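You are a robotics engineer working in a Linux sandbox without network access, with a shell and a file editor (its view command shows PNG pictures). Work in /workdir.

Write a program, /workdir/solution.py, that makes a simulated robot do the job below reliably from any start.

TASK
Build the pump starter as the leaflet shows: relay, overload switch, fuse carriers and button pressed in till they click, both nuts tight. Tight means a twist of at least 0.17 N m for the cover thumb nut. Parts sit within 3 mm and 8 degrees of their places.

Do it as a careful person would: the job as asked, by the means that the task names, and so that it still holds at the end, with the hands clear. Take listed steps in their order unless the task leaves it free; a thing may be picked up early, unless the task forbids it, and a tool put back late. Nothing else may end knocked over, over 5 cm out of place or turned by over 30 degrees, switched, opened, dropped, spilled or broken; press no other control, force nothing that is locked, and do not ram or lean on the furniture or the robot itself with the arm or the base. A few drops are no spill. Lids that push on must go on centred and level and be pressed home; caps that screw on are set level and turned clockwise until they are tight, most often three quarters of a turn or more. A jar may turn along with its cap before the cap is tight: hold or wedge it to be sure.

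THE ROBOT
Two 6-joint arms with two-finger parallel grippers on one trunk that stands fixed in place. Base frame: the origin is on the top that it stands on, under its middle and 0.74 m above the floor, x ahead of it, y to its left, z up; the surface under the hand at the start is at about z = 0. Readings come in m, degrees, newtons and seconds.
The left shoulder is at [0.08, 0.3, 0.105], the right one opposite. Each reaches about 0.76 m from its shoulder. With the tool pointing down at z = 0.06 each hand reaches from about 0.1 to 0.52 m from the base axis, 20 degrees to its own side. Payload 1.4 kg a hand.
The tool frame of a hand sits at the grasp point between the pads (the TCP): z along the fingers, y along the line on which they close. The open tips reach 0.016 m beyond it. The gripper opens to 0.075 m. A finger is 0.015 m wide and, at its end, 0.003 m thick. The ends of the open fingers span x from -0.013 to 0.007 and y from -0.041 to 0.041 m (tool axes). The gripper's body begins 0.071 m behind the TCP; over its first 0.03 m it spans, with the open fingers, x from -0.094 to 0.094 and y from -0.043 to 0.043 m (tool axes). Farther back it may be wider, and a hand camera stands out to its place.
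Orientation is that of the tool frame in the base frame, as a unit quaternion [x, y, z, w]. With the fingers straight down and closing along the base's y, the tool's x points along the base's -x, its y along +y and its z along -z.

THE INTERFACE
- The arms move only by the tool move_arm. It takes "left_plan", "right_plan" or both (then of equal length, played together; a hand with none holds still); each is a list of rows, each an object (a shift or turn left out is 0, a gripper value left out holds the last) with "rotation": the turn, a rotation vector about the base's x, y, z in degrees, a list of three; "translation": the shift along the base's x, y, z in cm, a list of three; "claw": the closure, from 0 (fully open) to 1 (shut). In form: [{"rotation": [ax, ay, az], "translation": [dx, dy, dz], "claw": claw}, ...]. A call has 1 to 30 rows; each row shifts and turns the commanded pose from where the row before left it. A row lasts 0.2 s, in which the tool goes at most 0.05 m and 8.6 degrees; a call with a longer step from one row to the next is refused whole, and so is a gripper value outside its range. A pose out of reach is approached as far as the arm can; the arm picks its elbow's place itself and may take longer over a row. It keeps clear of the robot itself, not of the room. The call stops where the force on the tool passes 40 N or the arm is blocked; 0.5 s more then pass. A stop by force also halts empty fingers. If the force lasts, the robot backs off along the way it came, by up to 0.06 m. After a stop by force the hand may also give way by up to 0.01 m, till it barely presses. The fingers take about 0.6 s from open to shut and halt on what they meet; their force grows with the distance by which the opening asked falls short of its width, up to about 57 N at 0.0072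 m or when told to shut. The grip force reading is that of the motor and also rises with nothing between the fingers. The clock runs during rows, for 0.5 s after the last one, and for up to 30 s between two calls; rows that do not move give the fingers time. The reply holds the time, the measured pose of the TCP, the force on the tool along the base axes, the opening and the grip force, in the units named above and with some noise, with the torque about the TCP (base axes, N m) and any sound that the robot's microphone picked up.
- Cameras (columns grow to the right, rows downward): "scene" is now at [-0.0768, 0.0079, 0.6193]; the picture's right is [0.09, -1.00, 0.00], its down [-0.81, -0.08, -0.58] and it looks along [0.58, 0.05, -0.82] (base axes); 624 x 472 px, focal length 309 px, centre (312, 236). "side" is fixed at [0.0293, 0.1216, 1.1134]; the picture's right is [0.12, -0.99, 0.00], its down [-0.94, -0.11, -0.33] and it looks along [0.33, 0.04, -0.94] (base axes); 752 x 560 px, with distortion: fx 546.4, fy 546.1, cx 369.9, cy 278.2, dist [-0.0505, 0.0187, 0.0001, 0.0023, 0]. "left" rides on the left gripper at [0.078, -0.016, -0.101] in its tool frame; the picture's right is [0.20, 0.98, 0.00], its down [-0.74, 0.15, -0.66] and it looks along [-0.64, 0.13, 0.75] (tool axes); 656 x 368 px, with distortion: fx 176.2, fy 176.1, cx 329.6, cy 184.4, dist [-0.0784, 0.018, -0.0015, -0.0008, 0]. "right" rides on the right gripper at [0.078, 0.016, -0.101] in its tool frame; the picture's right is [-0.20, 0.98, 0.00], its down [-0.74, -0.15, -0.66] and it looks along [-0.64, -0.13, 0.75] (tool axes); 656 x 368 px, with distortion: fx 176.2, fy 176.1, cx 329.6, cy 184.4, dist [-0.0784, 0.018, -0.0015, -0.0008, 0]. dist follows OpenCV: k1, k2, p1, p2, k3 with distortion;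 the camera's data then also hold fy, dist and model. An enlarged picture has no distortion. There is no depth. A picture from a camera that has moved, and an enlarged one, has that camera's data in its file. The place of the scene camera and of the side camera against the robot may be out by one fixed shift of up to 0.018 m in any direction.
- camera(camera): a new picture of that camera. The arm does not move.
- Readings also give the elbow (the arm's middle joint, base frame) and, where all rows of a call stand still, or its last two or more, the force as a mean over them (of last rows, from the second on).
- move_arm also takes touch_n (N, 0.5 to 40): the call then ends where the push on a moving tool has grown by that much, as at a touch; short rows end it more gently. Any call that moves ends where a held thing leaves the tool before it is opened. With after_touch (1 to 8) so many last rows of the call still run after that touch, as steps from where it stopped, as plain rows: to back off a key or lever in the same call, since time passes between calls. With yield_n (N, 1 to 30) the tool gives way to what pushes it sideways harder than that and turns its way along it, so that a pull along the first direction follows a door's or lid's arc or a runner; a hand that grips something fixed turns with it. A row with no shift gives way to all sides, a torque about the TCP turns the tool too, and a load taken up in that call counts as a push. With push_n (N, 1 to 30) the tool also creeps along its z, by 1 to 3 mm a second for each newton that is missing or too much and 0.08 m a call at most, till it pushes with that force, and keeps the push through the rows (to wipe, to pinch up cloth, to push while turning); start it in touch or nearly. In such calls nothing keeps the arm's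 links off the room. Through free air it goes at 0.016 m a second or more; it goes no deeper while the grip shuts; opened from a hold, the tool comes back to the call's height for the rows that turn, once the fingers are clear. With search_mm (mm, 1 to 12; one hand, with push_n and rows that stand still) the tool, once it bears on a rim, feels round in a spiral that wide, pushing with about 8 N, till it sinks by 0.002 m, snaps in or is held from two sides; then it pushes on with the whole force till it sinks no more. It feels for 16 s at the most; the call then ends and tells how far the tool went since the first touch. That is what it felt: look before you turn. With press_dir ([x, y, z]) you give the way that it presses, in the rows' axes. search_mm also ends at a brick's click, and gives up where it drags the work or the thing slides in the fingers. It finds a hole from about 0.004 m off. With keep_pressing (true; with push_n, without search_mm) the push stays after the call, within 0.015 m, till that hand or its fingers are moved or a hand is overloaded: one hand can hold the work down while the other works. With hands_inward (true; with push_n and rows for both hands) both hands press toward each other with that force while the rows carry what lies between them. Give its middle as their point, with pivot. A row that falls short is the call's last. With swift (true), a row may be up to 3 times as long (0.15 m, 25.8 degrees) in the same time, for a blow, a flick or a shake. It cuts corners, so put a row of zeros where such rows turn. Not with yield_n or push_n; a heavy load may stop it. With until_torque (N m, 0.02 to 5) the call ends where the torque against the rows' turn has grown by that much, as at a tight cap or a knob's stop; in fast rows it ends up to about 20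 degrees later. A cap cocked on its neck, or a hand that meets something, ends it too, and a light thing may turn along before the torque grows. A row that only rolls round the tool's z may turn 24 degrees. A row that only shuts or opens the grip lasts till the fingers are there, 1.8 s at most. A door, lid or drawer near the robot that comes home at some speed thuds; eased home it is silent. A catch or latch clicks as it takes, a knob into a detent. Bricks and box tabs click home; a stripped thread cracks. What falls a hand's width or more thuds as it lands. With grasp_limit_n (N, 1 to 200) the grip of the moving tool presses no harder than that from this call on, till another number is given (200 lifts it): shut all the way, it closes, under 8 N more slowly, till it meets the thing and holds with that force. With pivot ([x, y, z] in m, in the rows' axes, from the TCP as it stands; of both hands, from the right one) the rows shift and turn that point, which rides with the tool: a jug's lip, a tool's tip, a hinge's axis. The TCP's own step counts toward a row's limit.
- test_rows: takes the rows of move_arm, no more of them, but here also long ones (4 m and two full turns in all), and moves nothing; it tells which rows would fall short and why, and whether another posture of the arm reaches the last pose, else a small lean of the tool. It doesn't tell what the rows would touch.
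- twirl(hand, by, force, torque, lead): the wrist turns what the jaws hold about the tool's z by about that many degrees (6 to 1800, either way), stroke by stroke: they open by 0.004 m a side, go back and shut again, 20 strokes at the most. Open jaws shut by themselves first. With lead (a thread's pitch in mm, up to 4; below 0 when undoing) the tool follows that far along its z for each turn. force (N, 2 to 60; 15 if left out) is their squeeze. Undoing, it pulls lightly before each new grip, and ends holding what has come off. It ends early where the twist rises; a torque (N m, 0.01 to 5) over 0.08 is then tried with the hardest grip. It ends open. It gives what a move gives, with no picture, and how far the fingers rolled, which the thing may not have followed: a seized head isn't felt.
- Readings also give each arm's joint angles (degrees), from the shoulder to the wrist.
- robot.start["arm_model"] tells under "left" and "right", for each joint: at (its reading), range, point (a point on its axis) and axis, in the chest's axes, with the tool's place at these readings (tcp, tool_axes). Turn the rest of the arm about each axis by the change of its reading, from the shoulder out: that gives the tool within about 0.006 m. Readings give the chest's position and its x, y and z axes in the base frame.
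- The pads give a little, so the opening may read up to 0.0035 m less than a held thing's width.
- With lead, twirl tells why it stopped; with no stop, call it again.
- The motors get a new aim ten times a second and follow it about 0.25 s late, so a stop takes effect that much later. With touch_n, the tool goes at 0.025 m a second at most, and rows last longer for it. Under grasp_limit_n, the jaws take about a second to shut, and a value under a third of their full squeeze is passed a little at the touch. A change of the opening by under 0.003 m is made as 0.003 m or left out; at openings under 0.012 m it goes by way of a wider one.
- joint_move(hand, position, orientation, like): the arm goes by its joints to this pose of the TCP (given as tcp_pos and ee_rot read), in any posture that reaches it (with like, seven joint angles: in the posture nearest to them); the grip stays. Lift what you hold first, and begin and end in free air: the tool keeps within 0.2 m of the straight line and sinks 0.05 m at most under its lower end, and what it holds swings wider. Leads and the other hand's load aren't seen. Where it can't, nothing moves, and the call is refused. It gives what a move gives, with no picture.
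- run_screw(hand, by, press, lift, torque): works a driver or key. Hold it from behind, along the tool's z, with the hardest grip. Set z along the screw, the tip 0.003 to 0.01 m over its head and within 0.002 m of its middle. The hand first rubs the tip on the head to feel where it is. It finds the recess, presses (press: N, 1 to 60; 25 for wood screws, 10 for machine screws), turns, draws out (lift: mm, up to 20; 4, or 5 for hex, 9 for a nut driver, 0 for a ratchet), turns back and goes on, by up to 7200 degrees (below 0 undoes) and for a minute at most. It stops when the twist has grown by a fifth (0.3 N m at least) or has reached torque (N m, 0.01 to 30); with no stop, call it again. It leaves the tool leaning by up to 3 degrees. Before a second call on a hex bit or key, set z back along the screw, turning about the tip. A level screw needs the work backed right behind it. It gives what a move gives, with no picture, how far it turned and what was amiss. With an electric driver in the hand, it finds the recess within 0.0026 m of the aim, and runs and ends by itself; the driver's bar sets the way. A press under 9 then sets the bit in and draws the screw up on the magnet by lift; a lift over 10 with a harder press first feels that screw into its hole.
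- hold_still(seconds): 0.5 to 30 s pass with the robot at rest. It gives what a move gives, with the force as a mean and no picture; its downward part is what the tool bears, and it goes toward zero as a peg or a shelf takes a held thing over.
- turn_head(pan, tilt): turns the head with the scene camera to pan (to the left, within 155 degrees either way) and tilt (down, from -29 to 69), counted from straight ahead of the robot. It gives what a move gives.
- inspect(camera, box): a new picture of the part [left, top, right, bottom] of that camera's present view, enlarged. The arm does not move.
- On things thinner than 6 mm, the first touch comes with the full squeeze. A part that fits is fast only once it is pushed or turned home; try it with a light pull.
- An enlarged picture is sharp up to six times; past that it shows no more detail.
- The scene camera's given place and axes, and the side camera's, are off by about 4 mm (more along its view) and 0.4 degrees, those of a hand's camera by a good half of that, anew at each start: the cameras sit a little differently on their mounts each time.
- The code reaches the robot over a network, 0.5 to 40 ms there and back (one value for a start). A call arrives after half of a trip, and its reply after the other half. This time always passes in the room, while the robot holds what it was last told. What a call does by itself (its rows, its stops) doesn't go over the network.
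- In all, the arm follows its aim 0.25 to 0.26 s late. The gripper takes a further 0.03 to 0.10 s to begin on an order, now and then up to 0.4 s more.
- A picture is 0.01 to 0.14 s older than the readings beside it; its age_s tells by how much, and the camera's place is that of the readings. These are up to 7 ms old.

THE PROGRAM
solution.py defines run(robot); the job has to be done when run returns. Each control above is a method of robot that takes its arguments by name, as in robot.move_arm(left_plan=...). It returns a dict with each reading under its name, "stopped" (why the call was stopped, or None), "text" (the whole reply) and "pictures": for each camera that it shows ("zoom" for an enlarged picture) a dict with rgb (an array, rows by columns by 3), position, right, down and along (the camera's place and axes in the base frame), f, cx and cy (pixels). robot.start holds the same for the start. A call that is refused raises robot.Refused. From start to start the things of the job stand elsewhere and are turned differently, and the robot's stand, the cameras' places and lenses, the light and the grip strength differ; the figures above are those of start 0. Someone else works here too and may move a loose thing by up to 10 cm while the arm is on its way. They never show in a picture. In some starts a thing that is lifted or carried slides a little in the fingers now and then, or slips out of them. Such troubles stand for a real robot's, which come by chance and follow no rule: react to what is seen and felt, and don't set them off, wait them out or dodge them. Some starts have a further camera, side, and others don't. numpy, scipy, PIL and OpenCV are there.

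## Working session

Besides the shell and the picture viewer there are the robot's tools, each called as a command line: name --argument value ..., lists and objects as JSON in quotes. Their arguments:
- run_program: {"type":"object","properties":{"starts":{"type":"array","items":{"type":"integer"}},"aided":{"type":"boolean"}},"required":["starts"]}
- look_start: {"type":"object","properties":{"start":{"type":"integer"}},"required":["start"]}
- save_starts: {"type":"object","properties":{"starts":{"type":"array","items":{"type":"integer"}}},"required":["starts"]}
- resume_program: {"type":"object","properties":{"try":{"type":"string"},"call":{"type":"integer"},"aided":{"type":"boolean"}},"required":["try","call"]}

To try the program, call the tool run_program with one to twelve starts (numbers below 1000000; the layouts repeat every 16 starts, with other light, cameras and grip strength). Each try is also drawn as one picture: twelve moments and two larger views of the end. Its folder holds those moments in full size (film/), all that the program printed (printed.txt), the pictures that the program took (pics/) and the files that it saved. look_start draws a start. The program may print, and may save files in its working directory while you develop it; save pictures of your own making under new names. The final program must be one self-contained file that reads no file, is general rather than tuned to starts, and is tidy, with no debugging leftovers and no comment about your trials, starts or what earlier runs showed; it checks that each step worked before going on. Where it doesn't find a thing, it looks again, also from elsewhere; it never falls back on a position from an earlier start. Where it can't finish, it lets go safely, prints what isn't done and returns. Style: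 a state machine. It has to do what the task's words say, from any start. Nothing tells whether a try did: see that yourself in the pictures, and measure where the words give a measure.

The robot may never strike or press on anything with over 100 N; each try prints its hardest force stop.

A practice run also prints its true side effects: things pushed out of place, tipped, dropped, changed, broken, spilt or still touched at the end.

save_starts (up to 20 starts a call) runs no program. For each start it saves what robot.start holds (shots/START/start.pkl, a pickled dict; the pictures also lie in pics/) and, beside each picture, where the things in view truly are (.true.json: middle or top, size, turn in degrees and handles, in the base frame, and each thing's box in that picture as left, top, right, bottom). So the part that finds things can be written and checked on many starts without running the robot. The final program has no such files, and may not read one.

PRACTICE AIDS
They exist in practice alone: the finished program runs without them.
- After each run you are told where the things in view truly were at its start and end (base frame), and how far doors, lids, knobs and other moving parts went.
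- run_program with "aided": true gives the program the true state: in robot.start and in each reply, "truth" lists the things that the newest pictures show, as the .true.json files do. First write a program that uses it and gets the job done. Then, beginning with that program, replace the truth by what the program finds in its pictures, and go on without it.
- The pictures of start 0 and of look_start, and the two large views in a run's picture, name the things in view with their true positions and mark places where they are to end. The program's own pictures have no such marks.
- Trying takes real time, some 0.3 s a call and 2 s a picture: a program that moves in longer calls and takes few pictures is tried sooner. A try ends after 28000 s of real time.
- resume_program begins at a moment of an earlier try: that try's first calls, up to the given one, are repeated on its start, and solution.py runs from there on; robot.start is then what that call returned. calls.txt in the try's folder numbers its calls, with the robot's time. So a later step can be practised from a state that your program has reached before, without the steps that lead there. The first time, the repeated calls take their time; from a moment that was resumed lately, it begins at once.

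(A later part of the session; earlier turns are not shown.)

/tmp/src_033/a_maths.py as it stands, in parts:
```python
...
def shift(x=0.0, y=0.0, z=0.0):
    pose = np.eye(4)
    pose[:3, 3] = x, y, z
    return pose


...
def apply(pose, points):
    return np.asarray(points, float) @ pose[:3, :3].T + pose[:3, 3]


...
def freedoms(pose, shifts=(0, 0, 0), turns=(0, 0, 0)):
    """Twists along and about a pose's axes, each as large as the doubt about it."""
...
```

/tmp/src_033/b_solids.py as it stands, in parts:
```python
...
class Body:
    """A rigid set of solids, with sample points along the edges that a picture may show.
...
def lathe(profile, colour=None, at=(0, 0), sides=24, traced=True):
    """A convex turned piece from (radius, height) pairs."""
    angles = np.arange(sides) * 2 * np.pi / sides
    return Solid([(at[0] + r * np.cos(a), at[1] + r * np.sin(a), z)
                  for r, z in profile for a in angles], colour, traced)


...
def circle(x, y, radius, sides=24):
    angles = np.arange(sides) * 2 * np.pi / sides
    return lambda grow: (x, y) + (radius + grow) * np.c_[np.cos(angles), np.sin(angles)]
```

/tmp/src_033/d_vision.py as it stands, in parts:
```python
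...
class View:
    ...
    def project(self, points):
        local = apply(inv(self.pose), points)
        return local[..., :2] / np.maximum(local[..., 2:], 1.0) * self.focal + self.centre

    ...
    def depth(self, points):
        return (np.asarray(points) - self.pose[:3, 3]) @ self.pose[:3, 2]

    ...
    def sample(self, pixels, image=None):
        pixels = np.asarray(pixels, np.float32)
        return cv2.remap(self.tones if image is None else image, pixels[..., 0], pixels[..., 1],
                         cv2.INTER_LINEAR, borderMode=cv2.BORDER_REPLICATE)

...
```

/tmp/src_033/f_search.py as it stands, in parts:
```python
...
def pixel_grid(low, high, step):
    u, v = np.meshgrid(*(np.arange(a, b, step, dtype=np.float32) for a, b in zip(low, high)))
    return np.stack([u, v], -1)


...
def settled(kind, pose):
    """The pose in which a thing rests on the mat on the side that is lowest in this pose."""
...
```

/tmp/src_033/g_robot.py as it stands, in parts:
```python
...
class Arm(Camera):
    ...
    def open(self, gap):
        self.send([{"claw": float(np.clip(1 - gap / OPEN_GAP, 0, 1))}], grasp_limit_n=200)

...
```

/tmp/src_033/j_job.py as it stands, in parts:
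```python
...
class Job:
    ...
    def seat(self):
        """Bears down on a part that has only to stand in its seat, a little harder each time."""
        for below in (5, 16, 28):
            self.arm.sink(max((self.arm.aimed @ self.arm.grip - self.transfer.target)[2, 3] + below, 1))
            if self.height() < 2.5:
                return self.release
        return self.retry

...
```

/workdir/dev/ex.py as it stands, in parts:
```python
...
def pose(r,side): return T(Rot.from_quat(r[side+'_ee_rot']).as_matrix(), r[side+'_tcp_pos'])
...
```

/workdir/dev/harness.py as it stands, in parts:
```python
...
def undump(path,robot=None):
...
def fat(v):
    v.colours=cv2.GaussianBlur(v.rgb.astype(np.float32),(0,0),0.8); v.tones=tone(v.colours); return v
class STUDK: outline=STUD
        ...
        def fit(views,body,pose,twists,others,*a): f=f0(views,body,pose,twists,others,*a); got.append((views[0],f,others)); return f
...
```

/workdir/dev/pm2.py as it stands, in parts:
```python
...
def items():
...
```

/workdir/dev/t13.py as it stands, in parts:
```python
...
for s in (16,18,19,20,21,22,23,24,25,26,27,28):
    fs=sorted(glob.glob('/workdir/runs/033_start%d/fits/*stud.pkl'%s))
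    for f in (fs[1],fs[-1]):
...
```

View /tmp/a.png

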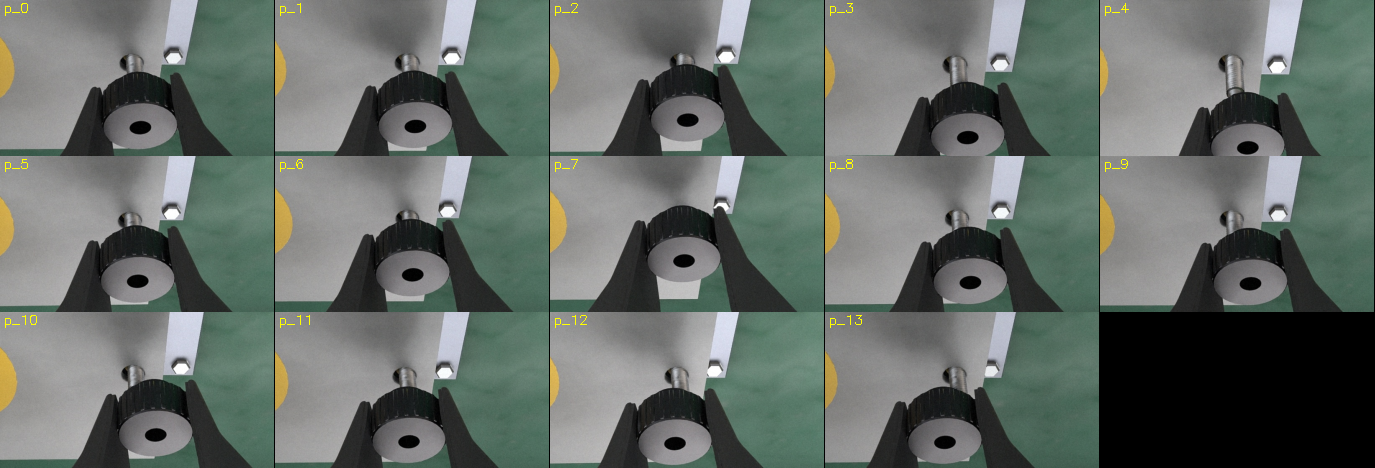

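```bash
cd /workdir/dev; export OMP_NUM_THREADS=1 OPENBLAS_NUM_THREADS=1; cat > t14.py <<'E'
from harness import *
for s in (16,18,19,20,21,22,23,24,25,27,28):
    fs=sorted(glob.glob('/workdir/runs/033_start%d/fits/*lid.pkl'%s)); out=[]
    for f in fs:
        d=undump(f); v=d['view']; ray=d['start'][:3,3]+20*Z-v.pose[:3,3]; dist=norm(ray); ray/=dist
        e=(d['pose']@shift(z=20))[:3,3]-(d['start']@shift(z=20))[:3,3]
        out.append('%s z%+.1f r%+.1f d%.0f'%(f.split('/')[-1][:4],e[2],e@ray,dist))
    print(s,' | '.join(out[:6]))
E
python t14.py; sed -n 1,129p ../src/b_solids.py | grep -n "def block" -A16; grep -n "def draw" -A22 lib.py
```

```text
16 0461 z+1.4 r-1.1 d190 | 0558 z+0.2 r-0.5 d127 | 0911 z+2.0 r-0.8 d226 | 1020 z-0.8 r+0.2 d172 | 1034 z+1.7 r-0.7 d182 | 1039 z-0.3 r+0.1 d157
18 0544 z+1.9 r-1.5 d168 | 0646 z+0.1 r-0.1 d146 | 0658 z+1.1 r-1.5 d215 | 0763 z+0.1 r-0.6 d211 | 0775 z+1.8 r-1.8 d200 | 0779 z+0.4 r-0.1 d171
19 0482 z+1.6 r-1.7 d169 | 0582 z+0.0 r-0.0 d143 | 0594 z+1.7 r-1.9 d192 | 0752 z+0.1 r-0.8 d210 | 0764 z+1.6 r-2.1 d195 | 0770 z-0.0 r+0.0 d164
20 0475 z+1.8 r-0.8 d182 | 0634 z-0.6 r+1.2 d146 | 0646 z+1.2 r-1.4 d230 | 0755 z-0.2 r-0.7 d194 | 0769 z+1.8 r-0.9 d196 | 0774 z-0.1 r+0.1 d168
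21 0447 z+1.2 r-2.0 d215 | 0573 z+0.4 r-0.6 d160 | 0585 z+1.3 r-0.7 d217 | 0712 z+0.2 r+0.2 d202 | 0725 z+1.7 r-1.7 d194 | 0730 z-0.2 r+0.3 d165
22 0441 z+2.0 r-1.8 d221 | 0553 z-0.1 r+0.3 d146 | 0582 z+1.9 r-1.9 d165 | 0705 z-0.4 r+0.5 d185 | 0717 z+1.5 r-0.2 d192 | 0721 z-0.2 r-0.1 d164
23 0484 z+1.7 r-1.7 d207 | 0596 z-0.1 r+0.0 d134 | 0610 z+1.8 r-1.9 d180 | 0734 z+0.1 r-1.4 d206 | 0748 z+2.0 r-2.2 d200 | 0753 z+0.1 r+0.1 d175
24 0532 z+2.1 r-2.3 d176 | 0639 z-0.6 r+0.6 d141 | 0651 z+1.7 r-1.6 d193 | 0750 z-0.1 r+1.1 d210 | 0762 z+1.6 r-1.8 d194 | 0766 z+0.3 r-0.2 d166
25 0490 z+1.6 r-0.7 d169 | 0650 z-0.4 r+0.7 d121 | 0662 z+1.6 r-0.8 d206 | 0760 z-0.4 r-0.5 d213 | 0772 z+2.0 r-1.4 d190 | 0778 z+0.1 r-0.3 d168
27 0446 z+2.2 r-1.8 d208 | 0559 z-0.6 r+0.6 d136 | 0571 z+1.8 r-1.9 d173 | 0676 z-0.5 r+0.3 d197 | 0689 z+1.9 r-1.9 d198 | 0693 z-0.1 r+0.2 d170
28 0408 z+1.8 r-1.2 d210 | 0517 z-0.3 r+0.3 d134 | 0530 z+1.8 r-2.0 d164 | 0653 z-0.3 r+0.3 d206 | 0665 z+2.3 r-2.2 d198 | 0669 z-0.0 r+0.2 d168
97:def block(xs, ys, zs, colour=None, bevel=0.0, traced=True):
98-    """A box between the given bounds, with all edges bevelled."""
99-    corners = np.array(list(itertools.product(xs, ys, zs)), float)
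100-    if bevel:
101-        inward = np.sign(corners.mean(0) - corners) * bevel
102-        corners = np.vstack([corners + inward * (1 - axis) for axis in (X, Y, Z)])
103-    return Solid(corners, colour, traced)
104-
105-
106-def lathe(profile, colour=None, at=(0, 0), sides=24, traced=True):
107-    """A convex turned piece from (radius, height) pairs."""
108-    angles = np.arange(sides) * 2 * np.pi / sides
109-    return Solid([(at[0] + r * np.cos(a), at[1] + r * np.sin(a), z)
110-                  for r, z in profile for a in angles], colour, traced)
111-
112-
113-def rim(outline, profile, colour):
5:def draw(view,items,others=(),scale=1,im=None):
6-    if im is None:
7-        im=np.ascontiguousarray(view.rgb[...,::-1]); im=(255*(im/255.)**0.8).astype(np.uint8)
8-        im=cv2.resize(im,None,fx=scale,fy=scale,interpolation=cv2.INTER_CUBIC)
9-    for k,(b,p) in enumerate(items):
10-        e=Edges(view,b,p,[x for j,x in enumerate(items) if j!=k]+list(others))
11-        if not len(e): continue
12-        o,l=e.candidates(3); _,c=assign(o,l,np.zeros(len(e)),1.0)
13-        for (u,v),ci in zip((e.pixels+.5)*scale-.5,c):
14-            cv2.circle(im,(int(u*16),int(v*16)),12 if scale>1 else 6,(0,255,255) if ci>.5 else (0,0,255),-1,cv2.LINE_AA,4)
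15-    return im
16-def sheet(ims,cols,path='/tmp/a.png',sc=1):
17-    h=max(i.shape[0] for i in ims); w=max(i.shape[1] for i in ims)
18-    out=[cv2.copyMakeBorder(i,0,h-i.shape[0],0,w-i.shape[1],0) for i in ims]
19-    while len(out)%cols: out.append(np.zeros((h,w,3),np.uint8))
20-    im=np.vstack([np.hstack(out[i:i+cols]) for i in range(0,len(out),cols)])
21-    if sc!=1: im=cv2.resize(im,None,fx=sc,fy=sc,interpolation=cv2.INTER_AREA)
22-    cv2.imwrite(path,im)
23-def load(run): 
24-    d=_g.glob('/workdir/runs/%03d_*'%run)[0]
25-    return {e['name']:e for e in pickle.load(open(d+'/log.pkl','rb'))}
26-def six(M): return np.r_[M[:3,3],turn_between(np.eye(4),M)]
27-def bundle(build,P,items,fixed=(),rounds=(5,3,3),twist=None,show=True):
```

```bash
cd /workdir/dev; export OMP_NUM_THREADS=1 OPENBLAS_NUM_THREADS=1; cat > t15.py <<'E'
from harness import *
import collections
R=collections.defaultdict(list); H=collections.defaultdict(list)
for s in (16,18,19,20,21,22,23,24,25,27,28):
    L=open('/workdir/runs/033_start%d/printed.txt'%s).read().splitlines()
    for i,l in enumerate(L):
        m=re.match(r'\[\d+\] \d+s (\w+) ([a-z ]+?) *(\[.*|left.*|right.*)?$',l)
        if not m: continue
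        if m[1]=='GRIP':
            j=i-1
            while L[j].startswith('      fit'): j-=1
            if j+1<i:
                f=L[j+1].split()[1]; d=undump('/workdir/runs/033_start%d/fits/%s.pkl'%(s,f)); v=fat(d['view']); k=d['kind']
                if k.name!=m[2]: continue
                p=d['pose']; oth=d['others']
                g=fit([v],k.outline,p,freedoms(shift(*p[:3,3]),(8,8,8),(0.4,0.4,3)),oth,(6,4,3)).pose
                R[k.name].append((p[2,3]-settled(k,p)[2,3],g[2,3]-settled(k,g)[2,3]))
        if m[1]=='RELEASE': H[m[2]].append(float(m[3].strip('[]').split()[2]))
for k,v in R.items(): v=np.array(v); print(k,len(v),'median dz',np.median(v,0),'sd',v.std(0),'release height %.1f'%np.median(H[k] or [0]))
E
python t15.py
```

```text
terminal block 14 median dz [1.23 1.28] sd [0.82 0.84] release height 0.8
relay 30 median dz [1.98 2.08] sd [0.97 1.  ] release height 1.1
overload switch 27 median dz [1.9  1.97] sd [0.87 0.91] release height 1.0
fuse carrier 58 median dz [1.06 1.1 ] sd [1.2  1.27] release height 0.7
capacitor 11 median dz [1.9  1.92] sd [0.52 0.54] release height 1.1
grommet 25 median dz [1.79 1.94] sd [0.87 0.92] release height 0.1
cover 12 median dz [2.83 2.86] sd [0.74 0.74] release height 1.2
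thumb nut 23 median dz [-0.52 -0.73] sd [0.9  0.81] release height 0.0
button 11 median dz [1.29 1.33] sd [0.34 0.33] release height -1.1
```

```bash
cd /workdir/dev; export OMP_NUM_THREADS=1 OPENBLAS_NUM_THREADS=1; cat > t16.py <<'E'
from harness import *
import collections
R=collections.defaultdict(list); N=collections.Counter(); K=collections.Counter()
for run in sys.argv[1:]:
  for D in sorted(glob.glob('/workdir/runs/%s_start*'%run)):
    for l in open(D+'/printed.txt'):
        m=re.match(r'\[(\d+)\] \d+s (RELEASE|RETRY|TIGHTEN) ([a-z ]+?) *\[',l)
        if not m: continue
        if m[2]=='RETRY': N[m[3]]+=1
        if m[2]!='RELEASE': continue
        for f in glob.glob(D+'/st/%04d_*.pkl'%int(m[1])):
            job,name=undump(f)
            if name!='release': continue
            a=job.arm; p=(a.tool@a.grip)[:3,3]; d=p-job.transfer.target[:3,3]; ray=p-a.pose[:3,3]; h=ray*(1,1,0); t=norm(h)/-ray[2]; h/=norm(h)
            R[m[3]].append((d@h,d@np.cross(Z,h),d[2],t))
for k,v in R.items(): v=np.array(v); print(k,len(v),'away,side,up,tan',np.mean(v,0),'sd',v.std(0)[:3],'retries',N[k])
E
python t16.py 033
```

```text
terminal block 12 away,side,up,tan [-0.12 -0.02  0.61  0.9 ] sd [0.41 0.44 0.54] retries 0
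relay 12 away,side,up,tan [-0.43  0.16  1.08  0.86] sd [0.56 0.47 0.41] retries 0
overload switch 12 away,side,up,tan [-0.18 -0.01  1.    0.75] sd [0.41 0.36 0.44] retries 0
fuse carrier 24 away,side,up,tan [-0.82  0.08  0.73  0.71] sd [0.39 0.47 0.3 ] retries 1
capacitor 12 away,side,up,tan [-0.14  0.43  1.17  0.87] sd [0.48 0.44 0.39] retries 0
grommet 24 away,side,up,tan [ 0.19 -0.08  0.13  0.93] sd [0.46 0.51 0.63] retries 16
cover 12 away,side,up,tan [ 0.22 -0.03  1.22  0.88] sd [0.38 0.47 0.29] retries 1
button 11 away,side,up,tan [-0.04  0.13 -1.    1.19] sd [0.39 0.45 0.59] retries 0
```

```bash
cd /workdir; grep -l 'slipped' runs/*/printed.txt; grep -ho 'heard[^#]*' runs/0[23]*/printed.txt | sed 's/[0-9.]\+//g' | sort | uniq -c | sort -rn | head; grep -c 'thud' runs/0[23]*/printed.txt | grep -v ':0'; grep -c WITHDRAW runs/03*/printed.txt | grep -v ':0'; sed -n 1,137p src/f_search.py
```

```text
     91 heard: snap
      1 heard: pop
# --------------------------------------------------------------------------------------------
# Finding things in a picture
# --------------------------------------------------------------------------------------------

COLOUR_ANGLES = np.radians([245, 84, 62, 28])


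def mat_tone(view):
    """The tone of the mat, which fills much of a whole picture."""
    tones = view.tones[::4, ::4].reshape(-1, 3)
    green = tones[(tones[:, 1] < -0.13) & (np.abs(tones[:, 2]) < 0.12)]
    return np.median(green, 0) if len(green) > 200 else tone(MAT)


def hues(tones, mat):
    """Which of the hues each tone is nearest to."""
    table = np.vstack([mat[1:], mat[1:] + (-0.1, 0.07), mat[1:] * 0.15,
                       0.42 * np.c_[np.cos(COLOUR_ANGLES), np.sin(COLOUR_ANGLES)]])
    colour = tones[..., 1:] * 0.5 / np.maximum(norm(tones[..., 1:], axis=-1, keepdims=True), 0.5)
    found = (colour @ table.T - (table ** 2).sum(1) / 2).argmax(-1)
    return np.where((found == MAT_HUE) & (tones[..., 0] < mat[0] - 0.6), NO_HUE, found)


def pixel_grid(low, high, step):
    u, v = np.meshgrid(*(np.arange(a, b, step, dtype=np.float32) for a, b in zip(low, high)))
    return np.stack([u, v], -1)


def hue_picture(view, scene):
    """The hue of each pixel; -1 where a known thing is in the way."""
    found = hues(view.tones, view.mat)
    grid = pixel_grid((0, 0), view.size, 2)
    hidden = np.isfinite(view.render(grid.reshape(-1, 2), scene)[0]).reshape(grid.shape[:2])
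    hidden = cv2.resize(cv2.dilate(hidden.astype(np.uint8), np.ones((2, 2))), None, fx=2, fy=2)
    found[hidden[:view.size[1], :view.size[0]] > 0] = -1
    return found


def from_above(view, image, height, outside):
    """A picture's values on a level grid over the bench, and the grid's points."""
    flat = pixel_grid((-60, -840), (780, 840), 3)
    points = np.dstack([flat, np.full(flat.shape[:2], height)])
    pixels = view.project(points)
    values = cv2.remap(image.astype(np.float32), *np.float32(pixels).transpose(2, 0, 1), cv2.INTER_NEAREST)
    return np.where(view.shows(pixels, 1) & (view.depth(points) > 30), values, outside), points


def spots(view, hue_of, kind, most=5):
    """Places with a patch of the kind's hue and size, the likeliest first."""
    height, size = kind.patch
    like = hue_of == kind.hue
    if kind.hue == NO_HUE:
        like &= (view.tones[..., 0] > view.mat[0] + 0.1) == (kind is CAPACITOR)
    like, points = from_above(view, like, height, 0.0)
    score = cv2.GaussianBlur(like, (0, 0), size / 5) - cv2.GaussianBlur(like, (0, 0), size / 1.7)
    width = 2 * int(size / 3) + 1
    peaks = (score == cv2.dilate(score, np.ones((width, width)))) & (score > 0.1)
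    return points[peaks][np.argsort(-score[peaks])][:most]


def agreement(view, kind, pose, others):
    """The share of a thing's picture that has the right hue; not a number if it is hidden.

    One face of a coloured thing may be lost in glare.
    """
    outline = view.project(apply(pose, kind.body.points))
    low, high = np.maximum(outline.min(0), 0), np.minimum(outline.max(0), view.size)
    pixels = pixel_grid(low, high, max(1.0, (high - low).max() / 50)).reshape(-1, 2)
    if not len(pixels) or view.depth(pose[:3, 3]) < 30:
        return np.nan
    depth, colour = view.render(pixels, [(kind.body, pose)])
    own = (depth < view.render(pixels, others)[0]) & np.isfinite(colour[:, 0])
    if own.sum() < max(40, 0.2 * np.isfinite(depth).sum()):
        return np.nan
    right = hues(view.sample(pixels[own][None])[0], view.mat) == hues(tone(colour[own]), tone(MAT))
    faces = np.unique(colour[own, 1].round(), return_inverse=True)[1]
    rest = faces != np.bincount(faces, ~right).argmax()
    return max(right.mean(), 0.85 * right[rest].mean() if kind.hue != NO_HUE and rest.mean() > 0.12 else 0)


def matched(edges):
    """The share of edges that the picture has just where they are expected."""
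    return assign(*edges.candidates(3), np.zeros(len(edges)), 1.0)[1].mean() if len(edges) else 0.0


def mark_evidence(view, kind, pose, others):
    """From -1 to 1, how surely the mark is at the top of this pose and not at its foot."""
    evidence = 0.0
    for sign, end in ((1, pose), (-1, pose @ rx(180))):
        sight = view.pose[:3, 3] - apply(end, Z * kind.half[2])
        facing = 0.7 if kind is OVERLOAD else sight @ end[:3, 2] / norm(sight)
        breadth = facing * view.focal[0] / norm(sight)
        edges = Edges(view, kind.mark, end, others) if facing > 0.24 and breadth > 0.6 else ()
        if len(edges) > 5:
            evidence += sign * np.clip((matched(edges) - 0.45) / 0.25, -1, 1) * min(1, len(edges) / 25, breadth / 1.2)
    return np.clip(evidence, -1, 1)


def oriented(part, view, pose, others):
    """The pose, turned end for end if what has been seen of the part's mark says so."""
    if part.kind.marked:
        belief = part.belief + mark_evidence(view, part.kind, pose, others)
        part.belief = min(abs(belief), 1.4)
        return pose @ rx(180) if belief < 0 else pose
    return pose


def on_mat(pose, doubt=8.0):
    """The freedoms of a thing that lies on the mat."""
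    return freedoms(shift(*pose[:3, 3]), (doubt, doubt, 0.7), (0, 0, doubt))


def judge(view, kind, found, others):
    """One number for how good a fit is; above 0.6 or so it is the thing."""
    score = found.score
    if kind is NUT and score:
        score = (score + matched(Edges(view, NUT_IN_SHADOW, found.pose, others))) / 2
    return score * min(1.0, np.nan_to_num(agreement(view, kind, found.pose, others)) + 0.25)


def settled(kind, pose):
    """The pose in which a thing rests on the mat on the side that is lowest in this pose."""
    axis = np.abs(pose[2, :3]).argmax()
    up = pose[:3, axis] * np.sign(pose[2, axis])
    if kind.round and axis < 2:
        up = Z - pose[:3, 2] * pose[2, 2]
    return shift(z=kind.half[axis] - pose[2, 3]) @ aligned(pose, up, Z)


def squared(kind, grip):
    """The pose in the tool's frame that a thing takes when the pads close on it."""
    if kind.round or kind is COVER:
        grip = aligned(grip, grip[:3, 2], grip[:3, 2] * (1, 0, 1))
        return shift(y=-apply(grip, Z * kind.handle[1])[1]) @ grip
    axis = np.abs(grip[1, :3]).argmax()
    return shift(y=-grip[1, 3]) @ aligned(grip, grip[:3, axis], Y * np.sign(grip[1, axis]))
```

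```bash
cd /workdir/dev; export OMP_NUM_THREADS=1 OPENBLAS_NUM_THREADS=1; cat > t17.py <<'E'
from harness import *
STUD_RING=5.3
def find_stud(view, seat, others):
    toward = (view.pose[:3, 3] - seat[:3, 3]) * (1, 1, 0)
    toward /= norm(toward)
    across = np.cross(Z, toward)
    places = seat[:3, 3] + np.pad(pixel_grid((-5, -5), (5.1, 5.1), 0.2).reshape(-1, 2), ((0, 0), (0, 1)))

    def light(points):
        return view.sample(view.project(places[:, None] + points))[..., 0]

    flanks, inward = np.array([(side * 2.85 * across + z * Z, -side * across) for side in (-1, 1) for z in np.linspace(-3, 4, 8)]).transpose(1, 0, 2)
    ring = np.array([2.7 * (np.cos(a) * toward + np.sin(a) * across) + STUD_RING * Z for a in np.linspace(-1, 1, 11)])
    sides = light(flanks + 0.9 * inward) - light(flanks)
    groove = np.minimum(light(ring + 0.9 * Z - 0.3*toward), light(ring - 1.2 * Z)) - light(ring)
    s = [np.tanh(x / 0.4).mean(1) for x in (sides[:, :8], sides[:, 8:], groove)]
    score = (s[0]+s[1]+s[2])/3
    k=score.argmax()
    return [x[k] for x in s], shift(*places[k] - seat[:3, 3]) @ seat, places[k]+np.vstack([flanks,ring])
ims=[]
for s in (16,18,19,20,21,22,23,24,25,26,27,28):
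    fs=sorted(glob.glob('/workdir/runs/033_start%d/fits/*stud.pkl'%s))
    for f in (fs[1],fs[-1],fs[len(fs)//2]):
        d=undump(f); v=fat(d['view']); u=v.project(apply(d['start'],[(0,0,1)]))[0]; k=v.focal[0]/v.depth(d['start'][:3,3])
        sc,p,pts=find_stud(v,d['start'],[])
        M=np.array([[8/k,0,70-u[0]*8/k],[0,8/k,100-u[1]*8/k]]); im=cv2.warpAffine(v.rgb[...,::-1],M,(140,190),flags=cv2.INTER_CUBIC)
        for q in v.project(pts): cv2.circle(im,tuple(int(x*16) for x in M@(*q,1)),14,(0,0,255),-1,cv2.LINE_AA,4)
        cv2.putText(im,'%.1f %.1f %.1f'%tuple(sc),(2,184),0,.45,(0,255,255)); ims.append(im)
cv2.imwrite('/tmp/a.png',np.vstack([np.hstack(ims[i:i+9]) for i in range(0,36,9)]))
E
python t17.py
```

```text
(no output)
```

View /tmp/a.png

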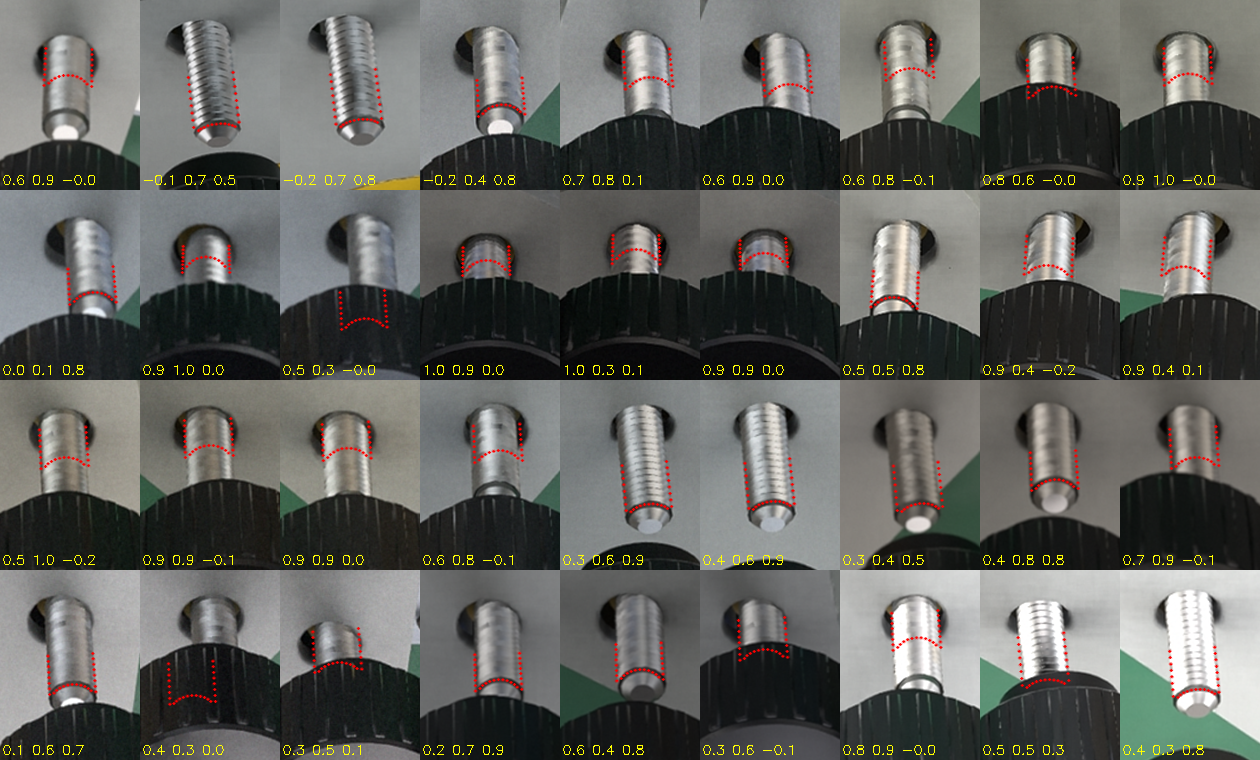

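```bash
cd /workdir/dev; export OMP_NUM_THREADS=1 OPENBLAS_NUM_THREADS=1; cat > t18.py <<'E'
from harness import *
def model(r,low,top,hole):
    return Body([lathe([(r, low), (r, 7.9), (top, 8.5)], BLACK, sides=36), lathe([(7.4, -8.5), (7.4, 0)], BLACK),
            lathe([(top, 0), (top, 8.5 + FILM)], (72, 72, 80), sides=36),
            lathe([(hole, 0), (hole, 8.5 + 2 * FILM)], HOLE, sides=16)],0.7,relief=0.0)
mat=[];tight=[];held=[]
for s in (16,18,19,20,21,22,23,24,25,27,28):
    D='/workdir/runs/033_start%d/'%s; L=open(D+'printed.txt').read().splitlines()
    for i,l in enumerate(L):
        if re.match(r'\[\d+\] \d+s GRIP thumb',l):
            j=i-1
            while L[j].startswith('      fit'): j-=1
            mat.append(undump(D+'fits/%s.pkl'%L[j+1].split()[1]))
        if l.startswith('The thumb nut is in place'): tight.append(undump(D+'fits/%s.pkl'%L[i-1].split()[1]))
        if re.match(r'\[\d+\] \d+s INSERT thumb',l) and len(held)<2*len(tight)+2: held.append(undump(D+'fits/%s.pkl'%L[i-1].split()[1].replace('xx','')))
for d in mat+tight+held: fat(d['view'])
print(len(mat),len(tight),len(held))
for P in [(12,-3.2,11.4,3.4),(11.7,-2.9,11.1,3.3),(11.7,-3.2,11.4,3.3),(11.7,-3.5,11.1,3.3),(11.7,-2.5,11.1,3.3),(11.7,-2.9,10.8,3.3),(11.7,-2.9,11.1,3.1),(11.5,-2.9,10.9,3.3)]:
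    B=model(*P); out=[]
    for name,S,z in (('mat',mat,8.5),('tight',tight,88.3),('held',held,None)):
        r=[]
        for d in S:
            p=d['start'] if z is None else d['pose']; g=fit([d['view']],B,p,freedoms(shift(*p[:3,3]),(8,8,8),(0.4,0.4,0) if z else (1,1,0)),d['others'],(10,6,4,3))
            r.append((g.pose[2,3]-(z or p[2,3]),g.score))
        r=np.array(r); out.append('%s dz %.2f sd %.2f sc %.3f'%(name,np.median(r[:,0]),r[:,0].std(),r[:,1].mean()))
    print(P,' | '.join(out))
E
python t18.py
```

```text
23 22 39
(12, -3.2, 11.4, 3.4) mat dz -0.73 sd 0.83 sc 0.721 | tight dz -1.52 sd 0.59 sc 0.599 | held dz 0.30 sd 1.28 sc 0.602
(11.7, -2.9, 11.1, 3.3) mat dz 2.86 sd 0.70 sc 0.720 | tight dz 1.26 sd 0.49 sc 0.596 | held dz 2.24 sd 1.24 sc 0.593
(11.7, -3.2, 11.4, 3.3) mat dz 1.72 sd 0.76 sc 0.762 | tight dz 0.87 sd 1.30 sc 0.572 | held dz 1.18 sd 2.28 sc 0.586
(11.7, -3.5, 11.1, 3.3) mat dz 2.57 sd 0.98 sc 0.685 | tight dz 1.25 sd 0.61 sc 0.553 | held dz 1.60 sd 1.31 sc 0.579
(11.7, -2.5, 11.1, 3.3) mat dz 3.14 sd 0.69 sc 0.726 | tight dz 1.47 sd 0.40 sc 0.606 | held dz 2.63 sd 1.41 sc 0.574
(11.7, -2.9, 10.8, 3.3) mat dz 4.61 sd 0.83 sc 0.581 | tight dz 2.27 sd 0.52 sc 0.481 | held dz 2.57 sd 1.50 sc 0.512
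(11.7, -2.9, 11.1, 3.1) mat dz 2.94 sd 0.69 sc 0.719 | tight dz 1.30 sd 0.48 sc 0.590 | held dz 2.17 sd 1.31 sc 0.582
(11.5, -2.9, 10.9, 3.3) mat dz 5.20 sd 0.72 sc 0.705 | tight dz 3.02 sd 0.56 sc 0.573 | held dz 3.25 sd 1.21 sc 0.580
```

```bash
cd /workdir/dev; export OMP_NUM_THREADS=1 OPENBLAS_NUM_THREADS=1; nproc; python - <<'E'
s=open('t18.py').read()
i=s.index('for P in [(12'); 
s=s[:i]+'''def ev(P):
    B=model(*P); out=[]
    for name,S,z in (('mat',mat,8.5),('tight',tight,88.3),('held',held,None)):
        r=[]
        for d in S:
            p=d['start'] if z is None else d['pose']; g=fit([d['view']],B,p,freedoms(shift(*p[:3,3]),(8,8,8),(0.4,0.4,0) if z else (1,1,0)),d['others'],(10,6,4,3))
            r.append((g.pose[2,3]-(z or p[2,3]),g.score))
        r=np.array(r); out.append((np.median(r[:,0]),np.median(abs(r[:,0]-np.median(r[:,0]))),r[:,1].mean()))
    return np.array(out)
import multiprocessing as mp
Ps=[(r,low,r-b,3.3) for r in (11.7,11.8,11.9) for low in (-2.2,-2.6,-3.0) for b in (0.3,0.45,0.6)]
for P,o in zip(Ps,mp.Pool(4).map(ev,Ps)): print(np.round(P,2),'dz',o[:,0],'mad',o[:,1],'sc',np.round(o[:,2],3).tolist())
'''
open('t18.py','w').write(s)
E
python t18.py
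```

```text
1
23 22 39
[11.7 -2.2 11.4  3.3] dz [2.78 1.43 1.12] mad [0.36 0.38 0.62] sc [0.765, 0.578, 0.533]
[11.7  -2.2  11.25  3.3 ] dz [3.12 1.64 1.76] mad [0.31 0.26 0.77] sc [0.752, 0.597, 0.545]
[11.7 -2.2 11.1  3.3] dz [3.52 1.78 2.47] mad [0.42 0.24 0.63] sc [0.725, 0.606, 0.552]
[11.7 -2.6 11.4  3.3] dz [2.3  0.93 1.48] mad [0.27 0.47 0.87] sc [0.77, 0.585, 0.546]
[11.7  -2.6  11.25  3.3 ] dz [2.66 1.09 2.1 ] mad [0.27 0.31 0.62] sc [0.755, 0.602, 0.568]
[11.7 -2.6 11.1  3.3] dz [3.02 1.35 2.55] mad [0.44 0.22 0.55] sc [0.725, 0.605, 0.58]
[11.7 -3.  11.4  3.3] dz [1.92 0.45 1.32] mad [0.23 0.65 0.5 ] sc [0.767, 0.579, 0.578]
[11.7  -3.   11.25  3.3 ] dz [2.26 0.87 1.79] mad [0.26 0.55 0.44] sc [0.75, 0.592, 0.591]
[11.7 -3.  11.1  3.3] dz [2.77 1.17 2.12] mad [0.38 0.42 0.4 ] sc [0.716, 0.592, 0.594]
[11.8 -2.2 11.5  3.3] dz [1.71 0.68 0.95] mad [0.53 0.5  0.8 ] sc [0.765, 0.575, 0.534]
[11.8  -2.2  11.35  3.3 ] dz [2.08 0.79 1.53] mad [0.45 0.35 0.8 ] sc [0.752, 0.596, 0.544]
[11.8 -2.2 11.2  3.3] dz [2.36 0.86 2.02] mad [0.49 0.27 0.54] sc [0.728, 0.607, 0.552]
[11.8 -2.6 11.5  3.3] dz [1.3  0.15 1.13] mad [0.42 0.49 0.72] sc [0.77, 0.585, 0.553]
[11.8  -2.6  11.35  3.3 ] dz [1.6  0.27 1.67] mad [0.52 0.31 0.67] sc [0.756, 0.604, 0.57]
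[11.8 -2.6 11.2  3.3] dz [2.01 0.48 2.05] mad [0.42 0.19 0.46] sc [0.729, 0.61, 0.581]
[11.8 -3.  11.5  3.3] dz [ 0.89 -0.27  0.94] mad [0.44 0.79 0.49] sc [0.769, 0.586, 0.58]
[11.8  -3.   11.35  3.3 ] dz [1.27 0.01 1.35] mad [0.5  0.5  0.51] sc [0.753, 0.599, 0.594]
[11.8 -3.  11.2  3.3] dz [1.65 0.35 1.63] mad [0.42 0.36 0.39] sc [0.722, 0.601, 0.595]
[11.9 -2.2 11.6  3.3] dz [ 0.67 -0.23  0.94] mad [0.73 0.48 0.77] sc [0.763, 0.571, 0.536]
[11.9  -2.2  11.45  3.3 ] dz [ 1.1  -0.09  1.36] mad [0.65 0.32 0.9 ] sc [0.751, 0.591, 0.548]
[11.9 -2.2 11.3  3.3] dz [ 1.26 -0.01  1.72] mad [0.54 0.28 0.45] sc [0.73, 0.606, 0.554]
[11.9 -2.6 11.6  3.3] dz [ 0.2  -0.63  0.97] mad [0.63 0.54 0.74] sc [0.77, 0.585, 0.558]
[11.9  -2.6  11.45  3.3 ] dz [ 0.61 -0.52  1.23] mad [0.61 0.33 0.66] sc [0.757, 0.606, 0.574]
[11.9 -2.6 11.3  3.3] dz [ 0.95 -0.42  1.59] mad [0.54 0.2  0.41] sc [0.73, 0.614, 0.583]
[11.9 -3.  11.6  3.3] dz [-0.18 -1.06  0.6 ] mad [0.47 0.73 0.31] sc [0.77, 0.589, 0.583]
[11.9  -3.   11.45  3.3 ] dz [ 0.14 -0.71  0.94] mad [0.57 0.59 0.43] sc [0.756, 0.604, 0.592]
[11.9 -3.  11.3  3.3] dz [ 0.55 -0.56  1.14] mad [0.47 0.4  0.42] sc [0.725, 0.607, 0.6]
```

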